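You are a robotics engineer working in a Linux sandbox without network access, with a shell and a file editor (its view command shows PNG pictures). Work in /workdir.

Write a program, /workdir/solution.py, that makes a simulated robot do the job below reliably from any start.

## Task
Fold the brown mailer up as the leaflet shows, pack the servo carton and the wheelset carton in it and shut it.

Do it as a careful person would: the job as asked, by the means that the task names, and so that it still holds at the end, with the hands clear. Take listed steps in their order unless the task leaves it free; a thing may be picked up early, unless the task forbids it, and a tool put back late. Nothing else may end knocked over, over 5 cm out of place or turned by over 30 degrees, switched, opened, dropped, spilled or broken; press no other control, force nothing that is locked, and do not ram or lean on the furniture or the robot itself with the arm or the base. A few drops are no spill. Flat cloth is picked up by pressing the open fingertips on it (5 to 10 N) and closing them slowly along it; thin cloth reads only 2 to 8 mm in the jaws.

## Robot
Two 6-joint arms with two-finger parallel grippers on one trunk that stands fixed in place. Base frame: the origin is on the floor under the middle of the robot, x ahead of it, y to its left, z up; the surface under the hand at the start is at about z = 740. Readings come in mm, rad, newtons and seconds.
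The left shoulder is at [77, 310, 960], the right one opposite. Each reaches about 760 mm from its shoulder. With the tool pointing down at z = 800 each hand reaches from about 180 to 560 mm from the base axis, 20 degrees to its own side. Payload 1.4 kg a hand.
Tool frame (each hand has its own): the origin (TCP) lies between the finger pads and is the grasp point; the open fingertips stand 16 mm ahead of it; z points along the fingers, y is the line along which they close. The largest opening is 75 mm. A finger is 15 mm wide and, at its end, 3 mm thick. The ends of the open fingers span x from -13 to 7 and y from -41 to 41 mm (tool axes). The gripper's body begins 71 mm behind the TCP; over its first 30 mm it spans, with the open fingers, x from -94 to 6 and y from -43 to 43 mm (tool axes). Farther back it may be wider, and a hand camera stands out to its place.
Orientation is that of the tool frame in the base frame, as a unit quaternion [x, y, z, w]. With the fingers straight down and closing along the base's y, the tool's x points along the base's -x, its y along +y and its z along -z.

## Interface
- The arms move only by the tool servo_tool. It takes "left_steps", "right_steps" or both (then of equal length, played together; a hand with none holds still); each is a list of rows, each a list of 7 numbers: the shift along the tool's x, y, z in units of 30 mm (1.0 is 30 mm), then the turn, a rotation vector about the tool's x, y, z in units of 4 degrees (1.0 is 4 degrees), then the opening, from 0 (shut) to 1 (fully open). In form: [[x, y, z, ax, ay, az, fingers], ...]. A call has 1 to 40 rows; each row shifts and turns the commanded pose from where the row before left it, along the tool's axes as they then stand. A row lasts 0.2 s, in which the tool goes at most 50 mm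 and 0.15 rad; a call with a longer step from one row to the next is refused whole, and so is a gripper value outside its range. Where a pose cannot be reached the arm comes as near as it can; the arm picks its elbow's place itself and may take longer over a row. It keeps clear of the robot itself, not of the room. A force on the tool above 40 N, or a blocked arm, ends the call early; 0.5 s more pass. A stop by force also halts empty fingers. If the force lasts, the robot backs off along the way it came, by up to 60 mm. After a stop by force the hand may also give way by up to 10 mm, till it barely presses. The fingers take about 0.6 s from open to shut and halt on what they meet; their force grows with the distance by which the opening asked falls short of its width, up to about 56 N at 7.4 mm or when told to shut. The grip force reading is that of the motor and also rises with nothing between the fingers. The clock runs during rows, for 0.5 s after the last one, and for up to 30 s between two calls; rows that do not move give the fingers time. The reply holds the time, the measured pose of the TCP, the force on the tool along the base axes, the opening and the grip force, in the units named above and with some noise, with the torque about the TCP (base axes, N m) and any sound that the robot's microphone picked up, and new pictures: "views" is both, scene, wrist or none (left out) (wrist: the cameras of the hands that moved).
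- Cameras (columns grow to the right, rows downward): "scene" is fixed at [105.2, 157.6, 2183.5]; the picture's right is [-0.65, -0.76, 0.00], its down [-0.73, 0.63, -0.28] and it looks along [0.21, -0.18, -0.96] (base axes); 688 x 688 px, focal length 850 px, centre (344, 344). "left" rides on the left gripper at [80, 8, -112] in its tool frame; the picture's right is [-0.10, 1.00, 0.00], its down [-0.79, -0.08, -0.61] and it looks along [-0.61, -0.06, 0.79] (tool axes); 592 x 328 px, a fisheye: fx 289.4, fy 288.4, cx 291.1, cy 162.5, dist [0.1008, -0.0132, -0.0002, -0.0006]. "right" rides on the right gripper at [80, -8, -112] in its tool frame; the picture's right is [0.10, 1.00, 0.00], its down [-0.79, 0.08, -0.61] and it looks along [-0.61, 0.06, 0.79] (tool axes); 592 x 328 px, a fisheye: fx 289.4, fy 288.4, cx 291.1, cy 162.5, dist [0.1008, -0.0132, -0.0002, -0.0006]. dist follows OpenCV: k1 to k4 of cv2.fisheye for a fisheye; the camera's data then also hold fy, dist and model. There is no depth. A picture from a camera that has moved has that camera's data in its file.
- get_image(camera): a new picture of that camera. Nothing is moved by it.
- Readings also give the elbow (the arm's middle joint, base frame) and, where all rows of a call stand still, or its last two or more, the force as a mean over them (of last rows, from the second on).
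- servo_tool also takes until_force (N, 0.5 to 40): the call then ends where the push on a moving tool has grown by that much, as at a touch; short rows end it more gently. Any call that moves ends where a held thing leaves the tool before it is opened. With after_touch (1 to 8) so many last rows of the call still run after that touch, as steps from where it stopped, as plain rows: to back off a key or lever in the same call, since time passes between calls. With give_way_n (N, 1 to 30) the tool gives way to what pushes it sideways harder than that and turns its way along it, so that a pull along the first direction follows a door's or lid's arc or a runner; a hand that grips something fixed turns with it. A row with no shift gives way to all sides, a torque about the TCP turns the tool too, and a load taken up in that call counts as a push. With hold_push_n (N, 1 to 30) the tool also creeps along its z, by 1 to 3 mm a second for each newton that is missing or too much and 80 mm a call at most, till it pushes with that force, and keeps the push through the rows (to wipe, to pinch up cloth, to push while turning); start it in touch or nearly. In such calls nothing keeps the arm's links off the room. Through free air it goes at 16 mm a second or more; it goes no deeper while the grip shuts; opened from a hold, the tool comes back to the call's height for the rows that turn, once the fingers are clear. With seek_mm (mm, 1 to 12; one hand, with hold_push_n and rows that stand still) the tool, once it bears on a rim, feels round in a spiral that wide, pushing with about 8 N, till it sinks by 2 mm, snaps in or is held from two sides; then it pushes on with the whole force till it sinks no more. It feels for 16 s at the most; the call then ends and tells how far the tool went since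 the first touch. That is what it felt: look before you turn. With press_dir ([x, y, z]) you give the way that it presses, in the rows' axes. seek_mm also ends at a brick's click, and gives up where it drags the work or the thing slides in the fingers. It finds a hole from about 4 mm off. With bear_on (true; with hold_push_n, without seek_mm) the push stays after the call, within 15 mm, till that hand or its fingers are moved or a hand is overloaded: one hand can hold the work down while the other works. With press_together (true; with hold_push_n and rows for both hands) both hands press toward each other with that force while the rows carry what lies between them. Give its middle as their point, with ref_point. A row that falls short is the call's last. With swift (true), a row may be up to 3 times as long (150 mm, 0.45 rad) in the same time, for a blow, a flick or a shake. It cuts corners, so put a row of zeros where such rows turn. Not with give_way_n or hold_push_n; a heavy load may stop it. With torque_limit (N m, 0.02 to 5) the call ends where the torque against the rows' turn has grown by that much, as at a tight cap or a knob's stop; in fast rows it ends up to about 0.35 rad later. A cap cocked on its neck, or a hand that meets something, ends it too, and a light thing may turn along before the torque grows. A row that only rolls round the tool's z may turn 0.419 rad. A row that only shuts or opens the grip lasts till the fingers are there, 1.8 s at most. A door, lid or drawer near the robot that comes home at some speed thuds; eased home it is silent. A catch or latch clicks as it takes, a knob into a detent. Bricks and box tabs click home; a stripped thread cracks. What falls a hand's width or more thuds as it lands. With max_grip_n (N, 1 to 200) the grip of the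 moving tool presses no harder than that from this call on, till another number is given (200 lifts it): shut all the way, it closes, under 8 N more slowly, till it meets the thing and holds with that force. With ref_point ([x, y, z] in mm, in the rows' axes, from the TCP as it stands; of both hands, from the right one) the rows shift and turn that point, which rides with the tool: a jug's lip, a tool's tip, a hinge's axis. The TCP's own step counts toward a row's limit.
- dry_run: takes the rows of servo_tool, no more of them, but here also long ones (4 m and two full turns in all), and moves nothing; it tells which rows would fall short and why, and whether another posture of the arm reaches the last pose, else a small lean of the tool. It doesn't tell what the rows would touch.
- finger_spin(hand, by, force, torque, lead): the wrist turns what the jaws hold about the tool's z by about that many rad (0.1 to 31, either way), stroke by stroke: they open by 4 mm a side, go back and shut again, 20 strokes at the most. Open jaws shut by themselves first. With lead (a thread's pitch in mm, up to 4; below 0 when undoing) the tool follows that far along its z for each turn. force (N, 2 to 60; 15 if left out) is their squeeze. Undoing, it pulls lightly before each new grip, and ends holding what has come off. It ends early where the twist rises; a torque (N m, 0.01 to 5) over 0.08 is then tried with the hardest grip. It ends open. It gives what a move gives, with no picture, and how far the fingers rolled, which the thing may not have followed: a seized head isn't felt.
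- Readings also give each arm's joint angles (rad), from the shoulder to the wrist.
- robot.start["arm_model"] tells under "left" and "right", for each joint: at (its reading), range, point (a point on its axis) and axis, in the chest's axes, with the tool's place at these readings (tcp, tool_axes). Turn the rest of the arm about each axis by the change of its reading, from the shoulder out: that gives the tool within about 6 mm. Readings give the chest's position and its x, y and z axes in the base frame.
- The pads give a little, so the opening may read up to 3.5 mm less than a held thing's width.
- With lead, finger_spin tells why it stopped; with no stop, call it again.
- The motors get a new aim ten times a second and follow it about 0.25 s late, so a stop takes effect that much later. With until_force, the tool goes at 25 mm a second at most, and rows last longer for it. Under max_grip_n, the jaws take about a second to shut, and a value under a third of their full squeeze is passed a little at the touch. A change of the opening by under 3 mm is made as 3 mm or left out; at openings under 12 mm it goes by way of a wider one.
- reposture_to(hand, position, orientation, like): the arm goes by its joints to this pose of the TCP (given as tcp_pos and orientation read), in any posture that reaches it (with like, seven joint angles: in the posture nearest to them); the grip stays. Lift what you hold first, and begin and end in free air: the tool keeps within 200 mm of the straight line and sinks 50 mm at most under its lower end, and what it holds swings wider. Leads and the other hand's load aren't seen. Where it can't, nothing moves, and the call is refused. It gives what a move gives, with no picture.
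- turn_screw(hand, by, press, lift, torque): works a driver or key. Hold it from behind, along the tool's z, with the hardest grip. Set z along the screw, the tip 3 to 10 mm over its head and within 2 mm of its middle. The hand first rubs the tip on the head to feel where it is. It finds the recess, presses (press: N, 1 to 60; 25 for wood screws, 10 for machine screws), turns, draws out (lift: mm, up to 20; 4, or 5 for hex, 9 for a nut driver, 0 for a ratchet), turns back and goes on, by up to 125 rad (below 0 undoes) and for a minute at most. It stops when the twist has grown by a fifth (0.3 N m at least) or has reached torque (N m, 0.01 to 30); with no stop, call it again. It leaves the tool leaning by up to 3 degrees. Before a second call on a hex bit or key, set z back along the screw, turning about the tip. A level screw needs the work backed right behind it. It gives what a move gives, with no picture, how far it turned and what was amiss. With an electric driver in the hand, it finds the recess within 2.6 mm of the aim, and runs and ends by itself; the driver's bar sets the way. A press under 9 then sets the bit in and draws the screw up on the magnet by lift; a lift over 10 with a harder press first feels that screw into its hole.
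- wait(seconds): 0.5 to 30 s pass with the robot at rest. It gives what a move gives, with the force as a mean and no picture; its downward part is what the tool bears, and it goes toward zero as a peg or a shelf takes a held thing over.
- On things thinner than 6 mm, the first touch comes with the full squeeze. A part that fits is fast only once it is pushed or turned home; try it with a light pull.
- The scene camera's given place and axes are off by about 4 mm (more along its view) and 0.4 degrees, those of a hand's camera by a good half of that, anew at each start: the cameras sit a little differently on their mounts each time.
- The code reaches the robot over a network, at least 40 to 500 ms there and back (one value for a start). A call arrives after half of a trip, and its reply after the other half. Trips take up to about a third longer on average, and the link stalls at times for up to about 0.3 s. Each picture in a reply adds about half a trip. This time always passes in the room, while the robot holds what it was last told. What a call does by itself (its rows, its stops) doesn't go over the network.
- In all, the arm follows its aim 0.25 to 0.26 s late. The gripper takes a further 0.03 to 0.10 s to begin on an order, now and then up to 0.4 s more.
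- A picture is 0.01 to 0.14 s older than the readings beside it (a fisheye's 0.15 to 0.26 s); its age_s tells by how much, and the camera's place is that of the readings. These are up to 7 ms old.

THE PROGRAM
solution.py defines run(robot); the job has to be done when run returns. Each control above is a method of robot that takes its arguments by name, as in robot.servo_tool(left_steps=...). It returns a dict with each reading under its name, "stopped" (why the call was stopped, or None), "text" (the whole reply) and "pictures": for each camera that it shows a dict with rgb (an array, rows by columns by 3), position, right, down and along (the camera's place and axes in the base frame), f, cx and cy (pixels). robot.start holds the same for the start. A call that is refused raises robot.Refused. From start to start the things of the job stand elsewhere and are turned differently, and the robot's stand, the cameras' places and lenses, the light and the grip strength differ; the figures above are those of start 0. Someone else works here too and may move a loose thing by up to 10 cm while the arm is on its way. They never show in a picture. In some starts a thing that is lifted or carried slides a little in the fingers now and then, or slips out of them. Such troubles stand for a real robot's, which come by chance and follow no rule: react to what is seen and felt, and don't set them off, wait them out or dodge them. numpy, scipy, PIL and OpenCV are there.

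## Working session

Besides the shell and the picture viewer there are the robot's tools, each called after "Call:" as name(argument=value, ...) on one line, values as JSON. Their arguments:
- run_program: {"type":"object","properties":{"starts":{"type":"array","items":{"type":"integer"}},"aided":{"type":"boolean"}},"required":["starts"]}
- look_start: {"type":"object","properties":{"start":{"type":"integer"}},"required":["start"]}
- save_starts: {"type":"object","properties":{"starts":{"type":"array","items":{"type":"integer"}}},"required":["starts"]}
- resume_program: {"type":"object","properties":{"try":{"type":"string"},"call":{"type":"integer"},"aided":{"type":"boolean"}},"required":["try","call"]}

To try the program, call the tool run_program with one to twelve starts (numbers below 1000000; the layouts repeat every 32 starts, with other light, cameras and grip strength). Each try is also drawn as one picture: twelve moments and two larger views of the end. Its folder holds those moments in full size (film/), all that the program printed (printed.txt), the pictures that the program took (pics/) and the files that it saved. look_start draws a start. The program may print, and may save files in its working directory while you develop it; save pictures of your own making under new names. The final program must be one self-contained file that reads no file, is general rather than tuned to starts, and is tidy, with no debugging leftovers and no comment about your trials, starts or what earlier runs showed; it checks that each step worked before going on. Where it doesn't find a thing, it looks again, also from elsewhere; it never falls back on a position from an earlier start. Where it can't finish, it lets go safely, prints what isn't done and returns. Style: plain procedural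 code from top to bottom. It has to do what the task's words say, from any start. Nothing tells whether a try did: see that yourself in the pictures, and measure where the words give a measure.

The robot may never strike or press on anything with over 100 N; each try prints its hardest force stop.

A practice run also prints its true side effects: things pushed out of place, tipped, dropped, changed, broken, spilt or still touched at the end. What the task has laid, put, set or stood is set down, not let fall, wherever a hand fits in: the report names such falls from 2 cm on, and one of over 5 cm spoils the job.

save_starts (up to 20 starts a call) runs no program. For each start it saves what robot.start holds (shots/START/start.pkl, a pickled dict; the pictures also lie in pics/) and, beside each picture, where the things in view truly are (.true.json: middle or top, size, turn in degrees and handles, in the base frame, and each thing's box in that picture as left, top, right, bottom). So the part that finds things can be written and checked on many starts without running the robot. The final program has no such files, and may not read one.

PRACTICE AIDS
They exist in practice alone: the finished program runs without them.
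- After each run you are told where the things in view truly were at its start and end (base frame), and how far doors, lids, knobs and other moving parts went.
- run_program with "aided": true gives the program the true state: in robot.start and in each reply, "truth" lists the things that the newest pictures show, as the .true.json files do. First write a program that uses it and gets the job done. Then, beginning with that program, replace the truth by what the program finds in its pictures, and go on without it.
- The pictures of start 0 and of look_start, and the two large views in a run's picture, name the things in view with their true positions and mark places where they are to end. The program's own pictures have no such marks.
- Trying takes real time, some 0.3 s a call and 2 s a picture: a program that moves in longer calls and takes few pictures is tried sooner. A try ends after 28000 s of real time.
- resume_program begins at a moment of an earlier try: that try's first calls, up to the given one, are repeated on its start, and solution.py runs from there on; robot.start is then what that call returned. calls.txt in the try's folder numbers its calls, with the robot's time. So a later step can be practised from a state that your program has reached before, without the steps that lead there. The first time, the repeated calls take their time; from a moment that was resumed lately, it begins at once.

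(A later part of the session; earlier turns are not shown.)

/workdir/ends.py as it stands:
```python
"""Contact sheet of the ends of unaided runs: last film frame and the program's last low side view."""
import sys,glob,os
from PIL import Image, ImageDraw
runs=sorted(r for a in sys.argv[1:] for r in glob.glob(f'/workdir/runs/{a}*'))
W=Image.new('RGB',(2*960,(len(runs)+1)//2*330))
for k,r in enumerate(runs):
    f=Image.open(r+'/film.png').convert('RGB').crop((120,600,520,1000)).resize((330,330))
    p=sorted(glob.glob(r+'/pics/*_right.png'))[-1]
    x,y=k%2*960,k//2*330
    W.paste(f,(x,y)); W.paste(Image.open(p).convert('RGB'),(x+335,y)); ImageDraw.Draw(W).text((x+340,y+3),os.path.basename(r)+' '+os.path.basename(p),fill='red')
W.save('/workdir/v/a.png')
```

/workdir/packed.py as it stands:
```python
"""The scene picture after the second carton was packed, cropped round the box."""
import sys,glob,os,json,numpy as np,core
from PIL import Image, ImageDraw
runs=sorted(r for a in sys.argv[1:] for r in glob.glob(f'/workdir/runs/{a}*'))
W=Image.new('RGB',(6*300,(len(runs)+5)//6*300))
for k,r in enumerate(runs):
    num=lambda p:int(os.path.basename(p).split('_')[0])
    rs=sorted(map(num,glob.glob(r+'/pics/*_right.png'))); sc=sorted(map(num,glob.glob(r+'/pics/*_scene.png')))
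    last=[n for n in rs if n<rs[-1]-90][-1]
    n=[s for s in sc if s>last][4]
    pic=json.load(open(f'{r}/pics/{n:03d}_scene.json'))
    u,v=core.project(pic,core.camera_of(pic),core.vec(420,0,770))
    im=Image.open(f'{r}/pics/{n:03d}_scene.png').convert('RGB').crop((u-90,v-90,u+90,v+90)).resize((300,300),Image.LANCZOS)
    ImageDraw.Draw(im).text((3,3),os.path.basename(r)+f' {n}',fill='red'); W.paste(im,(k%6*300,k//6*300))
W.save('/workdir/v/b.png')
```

View /workdir/v/a.png

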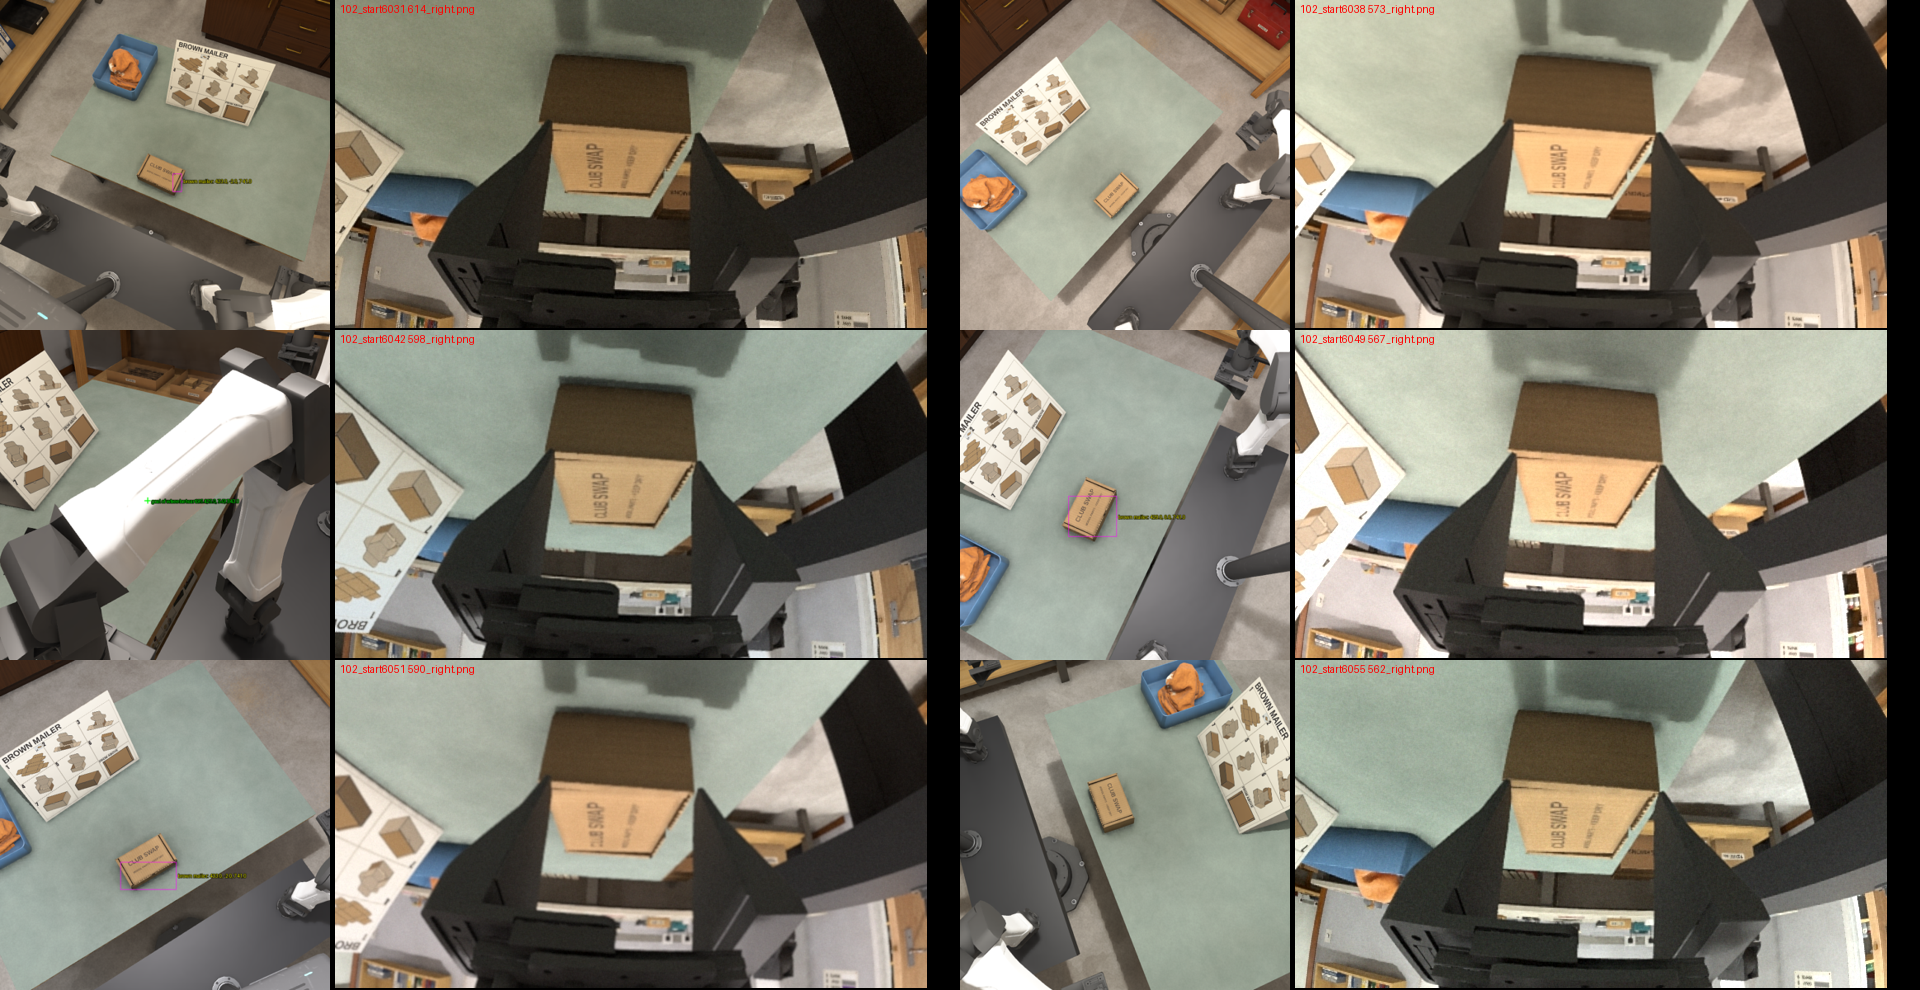

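View /workdir/v/b.png

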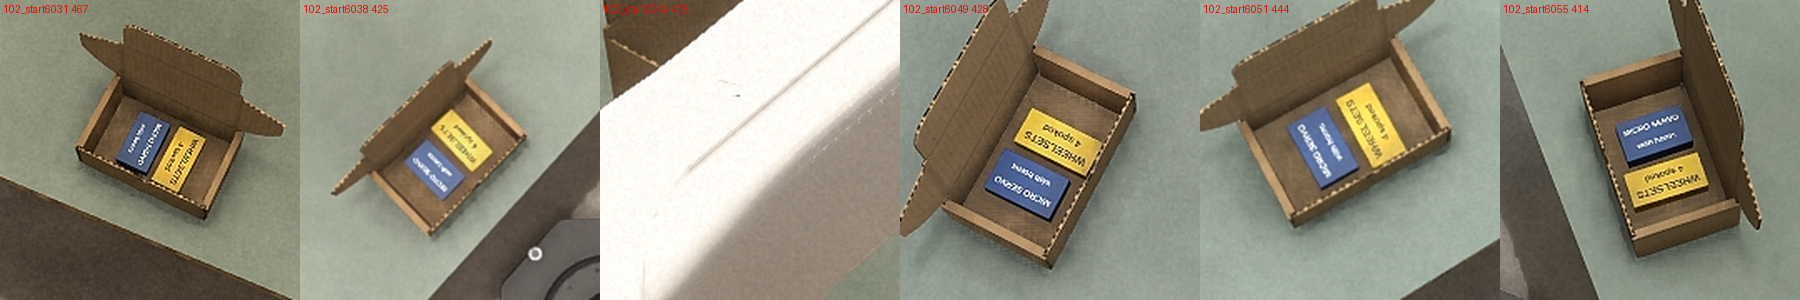

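```bash
cd /workdir && cmp solution.py final102.py && echo same && wc -l solution.py && ls runs | tail -8
```

```text
same
1647 solution.py
100_start6017
101_start6017
102_start6031
102_start6038
102_start6042
102_start6049
102_start6051
102_start6055
```

Call:
run_program(starts=[7010,7013,7014,7017,7019,7033])

```text
start 7010: the program ran to its end; ended at 1047 s after 545 calls; force stops 0; side effects: none; picture: runs/103_start7010/film.png
truly, at the start (base frame, mm): brown mailer middle [355.0, 48.0, 741.0], turned -126.0 degrees; servo carton middle [379.0, 344.0, 750.0], turned -70.0 degrees; brown mailer inside top [359.0, 45.0, 743.0], turned -126.0 degrees; wheelset carton middle [442.0, -266.0, 749.0], turned 87.0 degrees; brown mailer right inner wall middle [243.0, -108.0, 741.0], turned to 0.0 degrees (shut 90.0, open 0.0); brown mailer right lid wing middle [435.0, -135.0, 741.0], turned to 0.0 degrees (shut 90.0, open 0.0); brown mailer left front ear middle [350.0, 186.0, 741.0], turned to -0.0 degrees (shut 90.0, open 0.0); brown mailer right back ear middle [360.0, -90.0, 741.0], turned to 0.0 degrees (shut 90.0, open 0.0); brown mailer right wall top middle [263.0, -79.0, 741.0], turned to 0.0 degrees (shut 90.0, open 0.0); brown mailer left inner wall middle [468.0, 203.0, 741.0], turned to 0.0 degrees (shut 90.0, open 0.0)
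truly, at the end (base frame, mm): brown mailer middle [418.0, -7.0, 741.0], turned -90.0 degrees; servo carton middle [419.0, 20.0, 753.0], turned 2.0 degrees
truly, parts that move: brown mailer right inner wall turns from 90 (shut) to 0 (open) degrees: 0 at the start, 0 to 123.2 on the way, 92.2 at the end; brown mailer right lid wing turns from 90 (shut) to 0 (open) degrees: 0 at the start, 0 to 159.5 on the way, 93.5 at the end; brown mailer left front ear turns from 90 (shut) to 0 (open) degrees: -0 at the start, -6.5 to 150 on the way, 89.5 at the end; brown mailer right back ear turns from 90 (shut) to 0 (open) degrees: 0 at the start, -0.9 to 153 on the way, 89.5 at the end; brown mailer right wall top turns from 90 (shut) to 0 (open) degrees: 0 at the start, 0 to 88.5 on the way, 87.1 at the end; brown mailer left inner wall turns from 90 (shut) to 0 (open) degrees: 0 at the start, 0 to 136.3 on the way, 90.8 at the end; brown mailer back wall turns from 90 (shut) to 0 (open) degrees: -0 at the start, -0 to 138.2 on the way, 91 at the end; brown mailer left outer wall turns from 90 (shut) to 0 (open) degrees: -0 at the start, -0 to 90.4 on the way, 89.6 at the end
Done: the mailer is folded, packed and shut.

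start 7013: the program ran to its end; ended at 1174 s after 546 calls; force stops 0; side effects: none; picture: runs/103_start7013/film.png
truly, at the start (base frame, mm): brown mailer middle [356.0, 49.0, 741.0], turned -51.0 degrees; servo carton middle [370.0, 325.0, 750.0], turned -139.0 degrees; brown mailer inside top [359.0, 52.0, 743.0], turned -51.0 degrees; wheelset carton middle [469.0, -278.0, 749.0], turned -78.0 degrees; brown mailer left back ear middle [355.0, 187.0, 741.0], turned to 0.0 degrees (shut 90.0, open 0.0); brown mailer left outer wall middle [281.0, 144.0, 741.0], turned to -0.0 degrees (shut 90.0, open 0.0); brown mailer left lid wing middle [427.0, 235.0, 741.0], turned to 0.0 degrees (shut 90.0, open 0.0); brown mailer left wall top middle [258.0, 172.0, 741.0], turned to -0.0 degrees (shut 90.0, open 0.0); brown mailer left inner wall middle [236.0, 199.0, 741.0], turned to 0.0 degrees (shut 90.0, open 0.0); brown mailer back wall middle [424.0, 103.0, 741.0], turned to -0.0 degrees (shut 90.0, open 0.0); brown mailer lid middle [490.0, 156.0, 741.0], turned to -0.0 degrees (shut 90.0, open 0.0); brown mailer left front ear middle [222.0, 81.0, 741.0], turned to -0.0 degrees (shut 90.0, open 0.0); brown mailer tuck flap middle [554.0, 207.0, 741.0], turned to -0.0 degrees (shut 90.0, open 0.0); brown mailer front wall middle [289.0, -5.0, 741.0], turned to 0.0 degrees (shut 90.0, open 0.0); brown mailer right back ear middle [491.0, 17.0, 741.0], turned to 0.0 degrees (shut 90.0, open 0.0); brown mailer right lid wing middle [553.0, 77.0, 741.0], turned to 0.0 degrees (shut 90.0, open 0.0)
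truly, at the end (base frame, mm): brown mailer middle [423.0, -1.0, 741.0], turned -91.0 degrees; servo carton middle [425.0, 26.0, 753.0], turned -179.0 degrees
truly, parts that move: brown mailer left back ear turns from 90 (shut) to 0 (open) degrees: 0 at the start, -0.9 to 155.6 on the way, 89.5 at the end; brown mailer left outer wall turns from 90 (shut) to 0 (open) degrees: -0 at the start, -0 to 90.4 on the way, 89.6 at the end; brown mailer left lid wing turns from 90 (shut) to 0 (open) degrees: 0 at the start, 0 to 161.5 on the way, 94.8 at the end; brown mailer left wall top turns from 90 (shut) to 0 (open) degrees: -0 at the start, -0 to 88.9 on the way, 87.6 at the end; brown mailer left inner wall turns from 90 (shut) to 0 (open) degrees: 0 at the start, 0 to 113.8 on the way, 91.8 at the end; brown mailer back wall turns from 90 (shut) to 0 (open) degrees: -0 at the start, -0 to 138.1 on the way, 91 at the end; brown mailer lid turns from 90 (shut) to 0 (open) degrees: -0 at the start, -10.6 to 91.5 on the way, 91.5 at the end; brown mailer left front ear turns from 90 (shut) to 0 (open) degrees: -0 at the start, -7.3 to 150.8 on the way, 89.5 at the end
Done: the mailer is folded, packed and shut.

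start 7014: the program ran to its end; ended at 1104 s after 552 calls; force stops 0; side effects: none; picture: runs/103_start7014/film.png
truly, at the start (base frame, mm): brown mailer middle [398.0, -159.0, 741.0], turned -86.0 degrees; servo carton middle [473.0, 222.0, 750.0], turned -18.0 degrees; brown mailer inside top [402.0, -159.0, 743.0], turned -86.0 degrees; wheelset carton middle [434.0, -493.0, 749.0], turned -25.0 degrees; brown mailer right front ear middle [320.0, -274.0, 741.0], turned to -0.0 degrees (shut 90.0, open 0.0); brown mailer right outer wall middle [406.0, -280.0, 741.0], turned to -0.0 degrees (shut 90.0, open 0.0); brown mailer right wall top middle [408.0, -316.0, 741.0], turned to 0.0 degrees (shut 90.0, open 0.0); brown mailer front wall middle [312.0, -165.0, 741.0], turned to 0.0 degrees (shut 90.0, open 0.0); brown mailer right inner wall middle [411.0, -351.0, 741.0], turned to 0.0 degrees (shut 90.0, open 0.0); brown mailer right back ear middle [490.0, -262.0, 741.0], turned to 0.0 degrees (shut 90.0, open 0.0); brown mailer back wall middle [485.0, -154.0, 741.0], turned to -0.0 degrees (shut 90.0, open 0.0); brown mailer left front ear middle [306.0, -56.0, 741.0], turned to -0.0 degrees (shut 90.0, open 0.0); brown mailer left outer wall middle [390.0, -39.0, 741.0], turned to -0.0 degrees (shut 90.0, open 0.0); brown mailer right lid wing middle [576.0, -249.0, 741.0], turned to 0.0 degrees (shut 90.0, open 0.0); brown mailer left back ear middle [476.0, -45.0, 741.0], turned to 0.0 degrees (shut 90.0, open 0.0); brown mailer left wall top middle [388.0, -3.0, 741.0], turned to 0.0 degrees (shut 90.0, open 0.0)
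truly, at the end (base frame, mm): brown mailer middle [420.0, -8.0, 741.0], turned -91.0 degrees; servo carton middle [419.0, 18.0, 753.0], turned 0.0 degrees
truly, parts that move: brown mailer right front ear turns from 90 (shut) to 0 (open) degrees: -0 at the start, -7.4 to 151.8 on the way, 89.5 at the end; brown mailer right outer wall turns from 90 (shut) to 0 (open) degrees: -0 at the start, -0 to 90.4 on the way, 89.6 at the end; brown mailer right wall top turns from 90 (shut) to 0 (open) degrees: 0 at the start, -0.2 to 89.1 on the way, 87.8 at the end; brown mailer front wall turns from 90 (shut) to 0 (open) degrees: 0 at the start, -0.1 to 138.6 on the way, 89.3 at the end; brown mailer right inner wall turns from 90 (shut) to 0 (open) degrees: 0 at the start, 0 to 136.5 on the way, 91.6 at the end; brown mailer right back ear turns from 90 (shut) to 0 (open) degrees: 0 at the start, -5.1 to 159.5 on the way, 89.5 at the end; brown mailer back wall turns from 90 (shut) to 0 (open) degrees: -0 at the start, -0 to 138.2 on the way, 91 at the end; brown mailer left front ear turns from 90 (shut) to 0 (open) degrees: -0 at the start, -7.4 to 153.8 on the way, 89.5 at the end
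Done: the mailer is folded, packed and shut.

start 7017: the program ran to its end; ended at 986 s after 534 calls; force stops 0; side effects: none; picture: runs/103_start7017/film.png
truly, at the start (base frame, mm): brown mailer middle [364.0, -66.0, 741.0], turned -133.0 degrees; servo carton middle [371.0, 270.0, 750.0], turned -106.0 degrees; brown mailer inside top [367.0, -68.0, 743.0], turned -133.0 degrees; wheelset carton middle [403.0, -418.0, 749.0], turned 85.0 degrees; brown mailer right back ear middle [351.0, -203.0, 741.0], turned to 0.0 degrees (shut 90.0, open 0.0); brown mailer left front ear middle [377.0, 72.0, 741.0], turned to -0.0 degrees (shut 90.0, open 0.0); brown mailer right outer wall middle [281.0, -154.0, 741.0], turned to -0.0 degrees (shut 90.0, open 0.0); brown mailer right wall top middle [256.0, -180.0, 741.0], turned to 0.0 degrees (shut 90.0, open 0.0); brown mailer right inner wall middle [232.0, -205.0, 741.0], turned to 0.0 degrees (shut 90.0, open 0.0); brown mailer right lid wing middle [419.0, -257.0, 741.0], turned to 0.0 degrees (shut 90.0, open 0.0); brown mailer front wall middle [301.0, -7.0, 741.0], turned to 0.0 degrees (shut 90.0, open 0.0); brown mailer back wall middle [427.0, -125.0, 741.0], turned to -0.0 degrees (shut 90.0, open 0.0); brown mailer left outer wall middle [447.0, 22.0, 741.0], turned to -0.0 degrees (shut 90.0, open 0.0); brown mailer lid middle [489.0, -183.0, 741.0], turned to -0.0 degrees (shut 90.0, open 0.0); brown mailer left wall top middle [471.0, 49.0, 741.0], turned to 0.0 degrees (shut 90.0, open 0.0); brown mailer right front ear middle [227.0, -86.0, 741.0], turned to -0.0 degrees (shut 90.0, open 0.0)
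truly, at the end (base frame, mm): brown mailer middle [418.0, 5.0, 741.0], turned -92.0 degrees; servo carton middle [420.0, 32.0, 753.0], turned 178.0 degrees; brown mailer inside top [422.0, 4.0, 743.0], turned -92.0 degrees
truly, parts that move: brown mailer right back ear turns from 90 (shut) to 0 (open) degrees: 0 at the start, -0.9 to 156.8 on the way, 89.5 at the end; brown mailer left front ear turns from 90 (shut) to 0 (open) degrees: -0 at the start, -7 to 157.5 on the way, 89.5 at the end; brown mailer right outer wall turns from 90 (shut) to 0 (open) degrees: -0 at the start, -0 to 90.4 on the way, 89.6 at the end; brown mailer right wall top turns from 90 (shut) to 0 (open) degrees: 0 at the start, 0 to 89 on the way, 87.7 at the end; brown mailer right inner wall turns from 90 (shut) to 0 (open) degrees: 0 at the start, 0 to 117.2 on the way, 91.7 at the end; brown mailer right lid wing turns from 90 (shut) to 0 (open) degrees: 0 at the start, 0 to 160.3 on the way, 94.3 at the end; brown mailer front wall turns from 90 (shut) to 0 (open) degrees: 0 at the start, 0 to 138.3 on the way, 89.3 at the end; brown mailer back wall turns from 90 (shut) to 0 (open) degrees: -0 at the start, -0 to 138.2 on the way, 91 at the end
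Done: the mailer is folded, packed and shut.

start 7019: the program ran to its end; ended at 1103 s after 546 calls; force stops 0; side effects: none; picture: runs/103_start7019/film.png
truly, at the start (base frame, mm): brown mailer middle [433.0, -39.0, 741.0], turned -14.0 degrees; servo carton middle [476.0, 360.0, 750.0], turned 80.0 degrees; brown mailer inside top [434.0, -35.0, 743.0], turned -14.0 degrees; wheelset carton middle [469.0, -250.0, 749.0], turned -152.0 degrees; brown mailer left back ear middle [349.0, 70.0, 741.0], turned to 0.0 degrees (shut 90.0, open 0.0); brown mailer left inner wall middle [247.0, 9.0, 741.0], turned to -0.0 degrees (shut 90.0, open 0.0); brown mailer left wall top middle [282.0, 0.0, 741.0], turned to -0.0 degrees (shut 90.0, open 0.0); brown mailer left lid wing middle [379.0, 152.0, 741.0], turned to 0.0 degrees (shut 90.0, open 0.0); brown mailer left outer wall middle [316.0, -9.0, 741.0], turned to -0.0 degrees (shut 90.0, open 0.0); brown mailer back wall middle [455.0, 45.0, 741.0], turned to -0.0 degrees (shut 90.0, open 0.0); brown mailer left front ear middle [307.0, -94.0, 741.0], turned to -0.0 degrees (shut 90.0, open 0.0); brown mailer lid middle [476.0, 127.0, 741.0], turned to -0.0 degrees (shut 90.0, open 0.0); brown mailer tuck flap middle [497.0, 205.0, 741.0], turned to -0.0 degrees (shut 90.0, open 0.0); brown mailer front wall middle [412.0, -123.0, 741.0], turned to 0.0 degrees (shut 90.0, open 0.0); brown mailer right back ear middle [560.0, 16.0, 741.0], turned to 0.0 degrees (shut 90.0, open 0.0); brown mailer right lid wing middle [574.0, 102.0, 741.0], turned to 0.0 degrees (shut 90.0, open 0.0)
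truly, at the end (base frame, mm): brown mailer middle [420.0, -4.0, 741.0], turned -91.0 degrees; servo carton middle [414.0, 23.0, 753.0], turned 0.0 degrees
truly, parts that move: brown mailer left back ear turns from 90 (shut) to 0 (open) degrees: 0 at the start, -0.9 to 152.3 on the way, 89.5 at the end; brown mailer left inner wall turns from 90 (shut) to 0 (open) degrees: -0 at the start, -0 to 118.3 on the way, 88.1 at the end; brown mailer left wall top turns from 90 (shut) to 0 (open) degrees: -0 at the start, -0 to 92.4 on the way, 91.3 at the end; brown mailer left lid wing turns from 90 (shut) to 0 (open) degrees: 0 at the start, 0 to 160.5 on the way, 94.7 at the end; brown mailer left outer wall turns from 90 (shut) to 0 (open) degrees: -0 at the start, -0 to 90.4 on the way, 89.6 at the end; brown mailer back wall turns from 90 (shut) to 0 (open) degrees: -0 at the start, -0 to 138.3 on the way, 91 at the end; brown mailer left front ear turns from 90 (shut) to 0 (open) degrees: -0 at the start, -8.6 to 154.5 on the way, 89.5 at the end; brown mailer lid turns from 90 (shut) to 0 (open) degrees: -0 at the start, -9.7 to 91.5 on the way, 91.5 at the end
Done: the mailer is folded, packed and shut.

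start 7033: the program ran to its end; ended at 1071 s after 580 calls; force stops 0; side effects: none; picture: runs/103_start7033/film.png
truly, at the start (base frame, mm): brown mailer middle [462.0, -204.0, 741.0], turned -121.0 degrees; servo carton middle [500.0, 124.0, 750.0], turned -105.0 degrees; brown mailer inside top [465.0, -206.0, 743.0], turned -121.0 degrees; wheelset carton middle [443.0, -469.0, 749.0], turned 156.0 degrees; brown mailer right inner wall middle [363.0, -368.0, 741.0], turned to 0.0 degrees (shut 90.0, open 0.0); brown mailer right wall top middle [381.0, -338.0, 741.0], turned to 0.0 degrees (shut 90.0, open 0.0); brown mailer right outer wall middle [399.0, -307.0, 741.0], turned to -0.0 degrees (shut 90.0, open 0.0); brown mailer right back ear middle [478.0, -341.0, 741.0], turned to 0.0 degrees (shut 90.0, open 0.0); brown mailer right front ear middle [333.0, -253.0, 741.0], turned to -0.0 degrees (shut 90.0, open 0.0)
truly, at the end (base frame, mm): brown mailer middle [419.0, 1.0, 741.0], turned -91.0 degrees; servo carton middle [420.0, 30.0, 753.0], turned 0.0 degrees
truly, parts that move: brown mailer right inner wall turns from 90 (shut) to 0 (open) degrees: 0 at the start, 0 to 123.8 on the way, 93.3 at the end; brown mailer right wall top turns from 90 (shut) to 0 (open) degrees: 0 at the start, 0 to 87.5 on the way, 86.1 at the end; brown mailer right outer wall turns from 90 (shut) to 0 (open) degrees: -0 at the start, -0 to 90.5 on the way, 89.6 at the end; brown mailer right back ear turns from 90 (shut) to 0 (open) degrees: 0 at the start, -0.9 to 151.7 on the way, 89.5 at the end; brown mailer right front ear turns from 90 (shut) to 0 (open) degrees: -0 at the start, -8.7 to 151.8 on the way, 89.5 at the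 end; brown mailer left front ear turns from 90 (shut) to 0 (open) degrees: -0 at the start, -8.7 to 151.3 on the way, 89.5 at the end; brown mailer front wall turns from 90 (shut) to 0 (open) degrees: 0 at the start, 0 to 139.2 on the way, 89.3 at the end; brown mailer left outer wall turns from 90 (shut) to 0 (open) degrees: -0 at the start, -0 to 90.4 on the way, 89.6 at the end
Done: the mailer is folded, packed and shut.
```

```bash
cd /workdir && python3 ends.py 103 && python3 packed.py 103 && for d in runs/103_*; do echo == $d; cat $d/printed.txt | tail -15; done
```

```text
== runs/103_start7010
Done: the mailer is folded, packed and shut.
== runs/103_start7013
Done: the mailer is folded, packed and shut.
== runs/103_start7014
Done: the mailer is folded, packed and shut.
== runs/103_start7017
Done: the mailer is folded, packed and shut.
== runs/103_start7019
Done: the mailer is folded, packed and shut.
== runs/103_start7033
Done: the mailer is folded, packed and shut.
```

View /workdir/v/a.png

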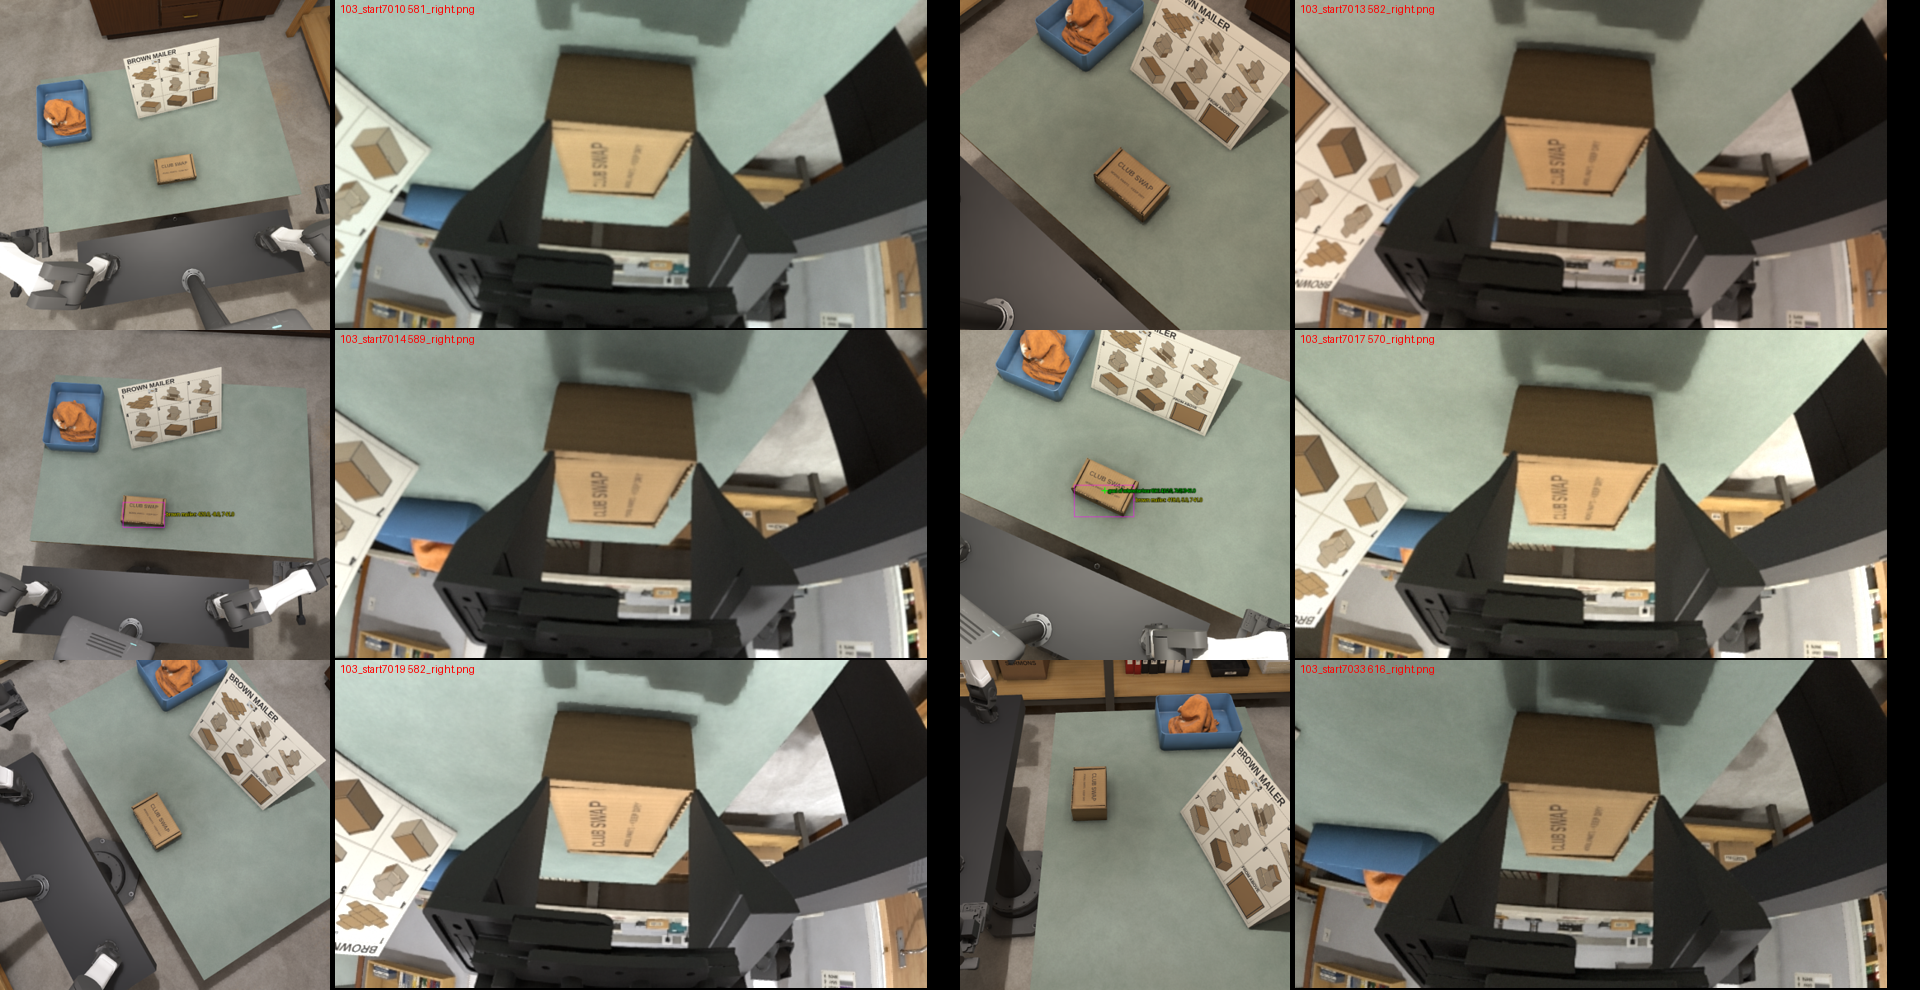

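View /workdir/v/b.png

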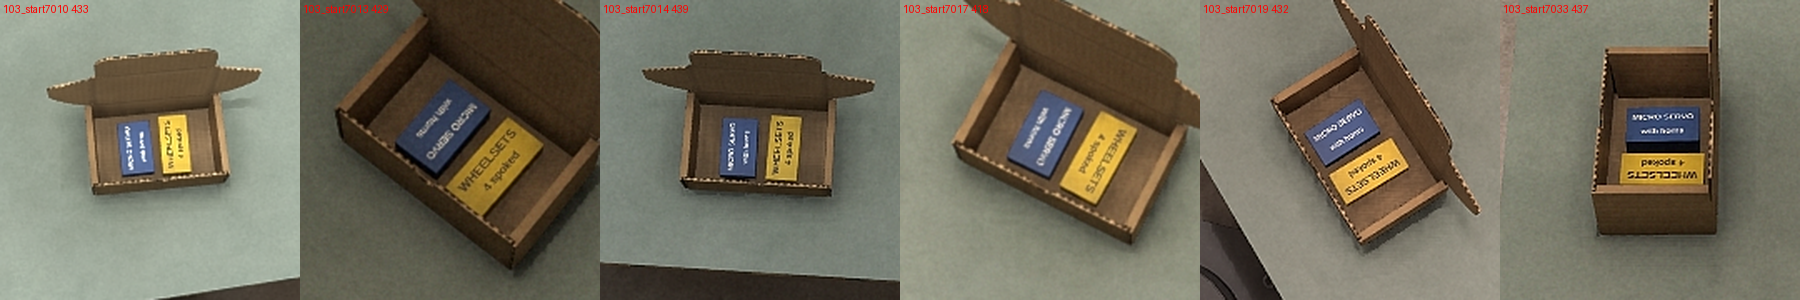

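```bash
cd /workdir && ls runs/103_start7033 && head -5 runs/103_start7033/calls.txt && for d in runs/102_* runs/103_*; do echo "== $d $(wc -l < $d/calls.txt) calls; $(grep -ciE 'thud|slip|left the|crack|drop|fell' $d/calls.txt) flagged; printed: $(cat $d/printed.txt | wc -l)"; grep -iE 'thud|slip|left the|crack|drop|fell' $d/calls.txt | cut -c1-220 | head -5; done
```

```text
calls.txt
film
film.png
pics
printed.txt
solution.py
1 3.4 s servo_tool
2 3.5 s get_image
3 10.8 s servo_tool
4 15.5 s servo_tool
5 21.3 s servo_tool
== runs/102_start6031 574 calls; 0 flagged; printed: 1
== runs/102_start6038 538 calls; 0 flagged; printed: 1
== runs/102_start6042 565 calls; 0 flagged; printed: 1
== runs/102_start6049 535 calls; 0 flagged; printed: 1
== runs/102_start6051 556 calls; 0 flagged; printed: 1
== runs/102_start6055 526 calls; 0 flagged; printed: 1
== runs/103_start7010 545 calls; 0 flagged; printed: 1
== runs/103_start7013 546 calls; 0 flagged; printed: 1
== runs/103_start7014 552 calls; 0 flagged; printed: 1
== runs/103_start7017 534 calls; 0 flagged; printed: 1
== runs/103_start7019 546 calls; 0 flagged; printed: 1
== runs/103_start7033 580 calls; 0 flagged; printed: 1
```

```bash
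cd /workdir && cmp solution.py final102.py && echo same; grep -nE "open\(|imwrite|\.save\(|pickle|truth|json|debug|DEBUG|TODO|trial|start [0-9]|earlier run|^import|^from|print\(" solution.py; python3 -m pyflakes solution.py 2>/dev/null; python3 - <<'E'
import ast,re
s=open('/workdir/solution.py').read()
t=ast.parse(s)
names=[n.name for n in t.body if isinstance(n,(ast.FunctionDef,ast.ClassDef))]
print('classes',[n.name for n in t.body if isinstance(n,ast.ClassDef)])
print('unused',[n for n in names if len(re.findall(r'\b'+n+r'\b',s))<2])
E
sed -n 1,60p solution.py
```

```text
same
4:import re
6:import cv2
7:import numpy as np
8:from scipy.ndimage import map_coordinates
9:from scipy.optimize import least_squares
10:from scipy.spatial.transform import Rotation
639:                for trial in (x + change, x - change):
640:                    value = cost(trial)
642:                        x, least = trial, value
1644:        print('Done: the mailer is folded, packed and shut.')
1646:        print(f'Stopped, because {reason}. Not done: {"; ".join(undone)}.')
classes ['Stop']
unused []
"""Folds the brown mailer, packs the servo carton and the wheelset carton in it and shuts it.

Lengths are in mm; angles are in degrees, but those of the joints in rad."""
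import re

import cv2
import numpy as np
from scipy.ndimage import map_coordinates
from scipy.optimize import least_squares
from scipy.spatial.transform import Rotation

# ---------------------------------------------------------------- geometry

TABLE = 740.0
CARD = 3.0
SIDE = {'left': 1, 'right': -1}
OTHER = {'left': 'right', 'right': 'left'}
DOWN = np.diag([-1.0, 1.0, -1.0])
EYE = np.eye(3)


class Stop(Exception):
    """The job cannot go on."""


def vec(*values):
    return np.array(values, float)


def turn(v):
    """Rotation matrix of a rotation vector."""
    return cv2.Rodrigues(np.asarray(v, float))[0]


def unturn(R):
    """Rotation vector of a rotation matrix."""
    return Rotation.from_matrix(R).as_rotvec()


def rx(degrees):
    return turn([np.radians(degrees), 0, 0])


def ry(degrees):
    return turn([0, np.radians(degrees), 0])


def rz(degrees):
    return turn([0, 0, np.radians(degrees)])


def wrap(degrees, period=360):
    return (degrees + period / 2) % period - period / 2


# ---------------------------------------------------------------- arm model

JOINTS = [0, 1, 3, 4, 5, 6]
FRICTION = vec(5.5, 22, 14.5, 11, 11.5, 10) / 1000   # rad that a joint trails its aim
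STIFFNESS = vec(80, 80, 80, 10, 10, 10)             # N m / rad
```

```bash
cd /workdir && sed -n 1330,1647p solution.py
```

```text
    lower(hand, there, axes)
    kept = leave(hand, size)
    park(hand)
    return (spot, size) if kept else None


def set_aside(name):
    """Takes a carton out of the way; gives how it then lies."""
    for _ in range(6):
        taken = take(name, (20, 0))
        lying = taken and put_aside(*taken)
        if lying:
            return lying
    raise Stop(f'the {name} does not stay in the fingers')


def shows_inside(name, camera):
    """Whether a new picture shows a carton's top within the box's walls."""
    (view,), (origin, axes) = snap(camera), frame(STATE['pose'])
    eye = view['camera'][0]
    share = 1 - (CARD + CARTONS[name][2]) / (eye[2] - TABLE)
    middles = [(eye[:2] + (patch.mean(0) - eye[:2]) * share - origin[:2]) @ axes[:2, :2] for patch in carton_patches(view, name)]
    return any(abs(ahead) < 54 and abs(out) < 80 for ahead, out in middles)


def is_packed(name, hand):
    """Looks into the box from above and, failing that, with the hand's camera."""
    look()
    if shows_inside(name, 'scene'):
        return True
    play({hand: swing(hand, *way(hand, (-32, 75, 170), (0, 0, 90), 1)[:3])}, rest=3)
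    inside = shows_inside(name, hand)
    park(hand)
    return inside


def lay_in(hand, size):
    """Lowers the lifted carton into its half of the box; tells whether it got there."""
    for _ in range(3):
        square_up(OTHER[hand])
        there, axes = way(hand, (3, 27, CARD + size[2] - 12), (0, 32, 0))[:2]
        route = [(at(hand, 0, 230, 35), axes), (at(hand, 0, 150, 95), axes), (there + [0, 0, 85], axes)]
        move(hand, *route, rest=0)
        settle(hand, within=2, tries=1)
        if stays((10, 10, 6)) and lower(hand, there, axes) and stays((12, 12, 8)):
            return True
        move(hand, route[2], (vec(400, 320 * SIDE[hand], TABLE + 95), axes), (vec(400, 400 * SIDE[hand], TABLE + 35), axes))
    return False


def pack(name, lying):
    """Packs a carton that has been set aside."""
    for _ in range(4):
        taken = take(name, (32,), lying)
        if taken and lay_in(*taken):
            hand = taken[0]
            leave(*taken)
            aside(hand)
            park(hand)
            if is_packed(name, hand):
                return
        elif taken:
            put_aside(*taken)
        if abs((locate(name)[0] - STATE['pose'])[:2] @ rz(STATE['pose'][2])[:2, :2] / [60, 95]).max() < 1:
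            return
        lying = set_aside(name)
    raise Stop(f'the {name} is not in the box')


# ---------------------------------------------------------------- lid

def fold_wing(hand, top=163):
    """Bends the lid's wing far enough over to stay square; short of that, it would land on the side wall."""
    other, wing = OTHER[hand], hand + ' lid wing'
    for attempt in range(4):
        draw_near(*SIDE)
        take_hold(other)
        if STATE['folds']['lid'] > 5:
            ease_lid(hand)
            aside(hand)
        swept = swing_flap(hand, ((54, 77, 104), (0, 1, 0), (-1, 0, 0)),
                           {0: (37, 55, 8, 0), 60: (39, 57, -2, -14), top: (39, 60, -2, -38)}, 45, 22, (20, 180, 125), 2.5)
        aside(hand)
        unpinch(other)
        aside(other)
        park(*SIDE)
        expect({wing: 90})
        if look({wing: 10}) and (swept or attempt > 1):
            return
    raise Stop(f'the {wing} does not stay in')


def fold_tuck(hand):
    """Bends the tuck flap over, while the other hand clamps the lid across its flat wing."""
    other, clamp = OTHER[hand], (3, 68, 90)
    crease = (53, -5, 171), (0, 0, 1), (-1, 0, 0)
    course = {0: (42, 55, 5, 0), 18: (42, 54, 5, 3), 53: (41, 50, 8, 20), 88: (40, 27, 27, 58), 116: (40, 3, 33, 83)}
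    for attempt in range(5):
        square_up(other)
        draw_near(*SIDE)
        clear, swept = way(other, (50, 175, 166), clamp, .95), False
        move(other, clear, speed=200, rest=0)
        if stays():
            move(other, way(other, (50, 57, 118), clamp, .95), speed=80, rest=0)
            settle(other, within=2, tries=2)
            width = grasp(other, way(other, (55, 57, 118), clamp), 45)
            if stays() and 1 < width < 5:
                move(other, way(other, (55, 57, 118), clamp, push=(-1, 0, -6)))
                swept = swing_flap(hand, crease, course, 150, 32, (20, 170, 220), 4, inward=0) or attempt > 1
                move(other, way(other, (55, 57, 118), clamp))
                expect({'tuck flap': 65})
            move(other, (*goal(other), .8), rest=2)
            move(other, clear, rest=0)
        aside(other)
        aside(hand)
        park(*SIDE)
        if look({'tuck flap': 10}) and swept:
            return
    raise Stop('the tuck flap does not stay bent')


def on_lid(lid, radius, tuck=None, off=3):
    """A place (ahead, up) on the lid's outer face, or on the tuck flap's."""
    def along(degrees):
        return vec(-np.sin(np.radians(degrees)), np.cos(np.radians(degrees)))

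    if tuck is None:
        return vec(54, 66.5) + radius * along(lid) + off * along(lid - 90)
    return vec(54, 66.5) + 104.5 * along(lid) + radius * along(lid + tuck) + off * along(lid + tuck - 90)


def fork(hand, rear, front, ahead=0, down=0):
    """A waypoint with the fingertips at two places (ahead, up), one behind the other."""
    d = rear - front
    angles = np.degrees(np.arctan2(-d[1], d[0])), 25, 90
    return way(hand, (rear[0], -5, rear[1]), angles, np.linalg.norm(d) / 75, 1, (ahead, 0, -down))


def pin_side(hand):
    """Pins the box by the top of a side wall, clear of the lid and its wing; tells whether the box was still there."""
    angles = (42, 8, 0)
    touch, press = way(hand, (0, 82, 69), angles), way(hand, (0, 82, 69), angles, push=(0, -1.3, -18))
    move(hand, way(hand, (0, 130, 110), angles), way(hand, (0, 82, 80), angles), rest=0)
    settle(hand)
    if not stays((8, 5, 5)):
        return False
    move(hand, touch, speed=30, rest=0)
    move(hand, press, speed=60)
    return stays((14, 10, 8)) and where(hand)[2] > 52


def unpin(hand):
    """Lifts the fingertips off the side wall; while they stick in its top, goes down again and rocks them free."""
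    p, R = true_pose(hand, joints(hand))
    release(hand)
    for degrees in (17, -28, 22, -28):
        if goal(hand)[0][2] - tip(hand)[2] < 6:
            return
        move(hand, (p, goal(hand)[1]), (p, rx(degrees * SIDE[hand]) @ R), speed=60)
        release(hand)


def tip_lid(hand):
    """Bends the lid forward from behind, so that it stays leaning over the box; tells whether its wings went in."""
    angles = (-14, 33, 90)
    move(hand, way(hand, (70, 110, 215), angles), way(hand, (86, -15, 210), angles), speed=160, rest=0)
    move(hand, way(hand, (84, -15, 155), angles), speed=70, rest=0)
    for lid in (15, 35, 55):
        ahead, up = on_lid(lid, 88, off=5)
        move(hand, way(hand, (ahead, -15, up), angles, push=(-1.5, 0, 0)), speed=70)
    went = where(hand)[2] < 138
    move(hand, way(hand, (45, -15, 160), angles), way(hand, (40, -10, 200), angles), speed=70, rest=0)
    move(hand, way(hand, (20, 170, 200), angles), speed=200)
    expect({'lid': 24 if went else 7}, 8)
    look()
    return went


def tuck_in(hand, bend):
    """With one fingertip on the lid and one on the tuck flap, steers the flap in behind the front wall.

    The less the flap is bent on the way, the better it holds the lid. The hand makes up for what it has trailed."""
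    start, lead = STATE['folds']['lid'] - 1, np.zeros(3)
    front = on_lid(start, 34, 47)
    move(hand, fork(hand, front + (62, 42), front + (0, 34)), speed=160, rest=0, max_grip_n=200)
    move(hand, fork(hand, front + (62, 0), front), speed=70)
    settle(hand, within=2, tries=2)
    for lid, tuck, gap, radius, ahead in ((start + 2, 85, 10, 34, 1), (start / 2 + 23, 100, 5, 34, 1.5), (44, 107, 3, 34, 2),
                                          (45, bend - 5, 3, 34, 2), (48, bend, 3, 34, 2.5), (56, bend, 3, 34, 3),
                                          (64, bend - 6, 3, 31, 2.5), (71, 103, 3, 22, 1), (77, 92, 3, 13, -.5)):
        p, R, grip, push = fork(hand, on_lid(lid, 72, off=gap), on_lid(lid, radius, tuck, 2), ahead, 3 + (lid > 70))
        move(hand, (p + lead, R, grip, push), speed=40)
        lead = np.clip(lead + (.3 if gap > 3 else .7) * (p - tip(hand)) * [1, 0, 1], -15, 15)
        if np.linalg.norm(p - tip(hand)) > 22:
            return False
    return True


def press_lid(hand):
    """Presses the lid home with the rear fingertip, in the end without the other hand, which may be in the lid's way."""
    if where(hand)[2] > 150:
        move(hand, fork(hand, vec(-14, 130), vec(-84, 125)), rest=0)
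    for lid, up, newtons in ((80, 82, 4), (90, 84, 4), (91, 84, 12)):
        move(hand, fork(hand, on_lid(lid, 74), vec(-86, up), -1, newtons), speed=40)
    unpin(OTHER[hand])
    play({hand: stay(hand)}, rest=30)


def lid_gap(hand):
    """How far the lid's front edge stands up, seen from low down at the side."""
    move(hand, way(hand, (0, 130, 95), (0, 30, 90), 1), rest=3)
    (view,), tops = snap(hand), []
    for ahead in (-44, -36, 30, 40):
        uv = project(view['picture'], view['camera'], np.array([at(hand, ahead, -77, up) for up in np.arange(60, 100, .25)]))
        red, _, light = (map_coordinates(layer, uv.T[::-1], order=1) for layer in view['tones'].transpose(2, 0, 1))
        tops.append(np.argmax(np.r_[(red < .12) & (light > -1.3), True]) / 4)
    return np.mean(tops[:2]) - np.mean(tops[2:])


def is_shut(hand):
    """Checks from above and from the side that the lid is down with its flaps inside."""
    STATE['loose'] = {}
    expect({'lid': 90, 'tuck flap': 90, 'left lid wing': 90, 'right lid wing': 90})
    if not look({'lid': 54, 'tuck flap': 60}, {'lid': 25, 'tuck flap': 65}):
        return False
    play({hand: swing(hand, *way(hand, (0, 160, 170), (0, 8, 90), 1)[:3])}, rest=3)
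    shut = look({'lid': 75}, {'lid': 60}, camera=hand) and lid_gap(hand) < 3
    park(hand)
    return shut


def shut_lid(hand):
    other = OTHER[hand]
    for bend in (119, 123, 126, 128, 128):
        for _ in range(4):
            square_up(other)
            play({other: swing(other, *way(other, (-20, 200, 130), (42, 8, 0))[:3]),
                  hand: swing(hand, *way(hand, (20, 200, 200), (-14, 33, 90))[:3])}, rest=0)
            if pin_side(other):
                break
            unpin(other)
            aside(other)
            park(*SIDE)
        else:
            raise Stop('the box could not be pinned')
        wings_in = STATE['folds']['lid'] > 16 or tip_lid(hand)
        if wings_in and (STATE['folds']['lid'] > 68 or tuck_in(hand, bend)):
            press_lid(hand)
        if tip(hand)[2] < TABLE + 180:
            p, R = goal(hand)
            move(hand, (p, R), (p + [0, 0, 8], R, .95), (p + [-10, 0, 70], R), speed=50)
        unpin(other)
        aside(other)
        park(*SIDE)
        if not wings_in:
            look()
            for side in SIDE:
                fold_wing(side, 172)
        elif is_shut(hand):
            return
    raise Stop('the lid does not stay shut')


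# ---------------------------------------------------------------- the job

def fold_walls():
    """Makes an open box of the flat blank."""
    look()
    first = 'left' if STATE['pose'][2] < 0 else 'right'
    second = OTHER[first]
    lay_out(first)
    fold_front_wall(first)
    fold_back_wall(second)
    turn_square(first)
    play({first: swing(first, *way(first, (-70, 200, 110), (48, 11, -16))[:3])}, rest=0)
    fold_ears(first)
    let_go(second)
    fold_side(second)
    fold_side(first)


def fold_lid_flaps():
    expect({'left lid wing': 3, 'right lid wing': 3, 'lid': 0}, 6)
    look()
    fold_wing('left')
    fold_tuck('left')
    fold_wing('right')


def withdraw():
    """Lets go of whatever the hands hold and takes them clear."""
    if STATE['load']:
        put_aside(*STATE['load'])
    for hand in SIDE:
        if tip(hand)[2] < TABLE + 170:
            unpinch(hand)
            aside(hand)
    park(*SIDE)


def run(robot):
    set_up(robot)
    undone = ['the mailer is not folded up', *(f'the {name} is not packed' for name in CARTONS), 'the lid is not shut']
    try:
        park(*SIDE)
        survey()
        lying = {name: set_aside(name) for name in CARTONS}
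        fold_walls()
        undone.pop(0)
        for name in CARTONS:
            pack(name, lying[name])
            undone.pop(0)
        fold_lid_flaps()
        shut_lid('right')
        print('Done: the mailer is folded, packed and shut.')
    except (Stop, robot.Refused) as reason:
        print(f'Stopped, because {reason}. Not done: {"; ".join(undone)}.')
        withdraw()
```

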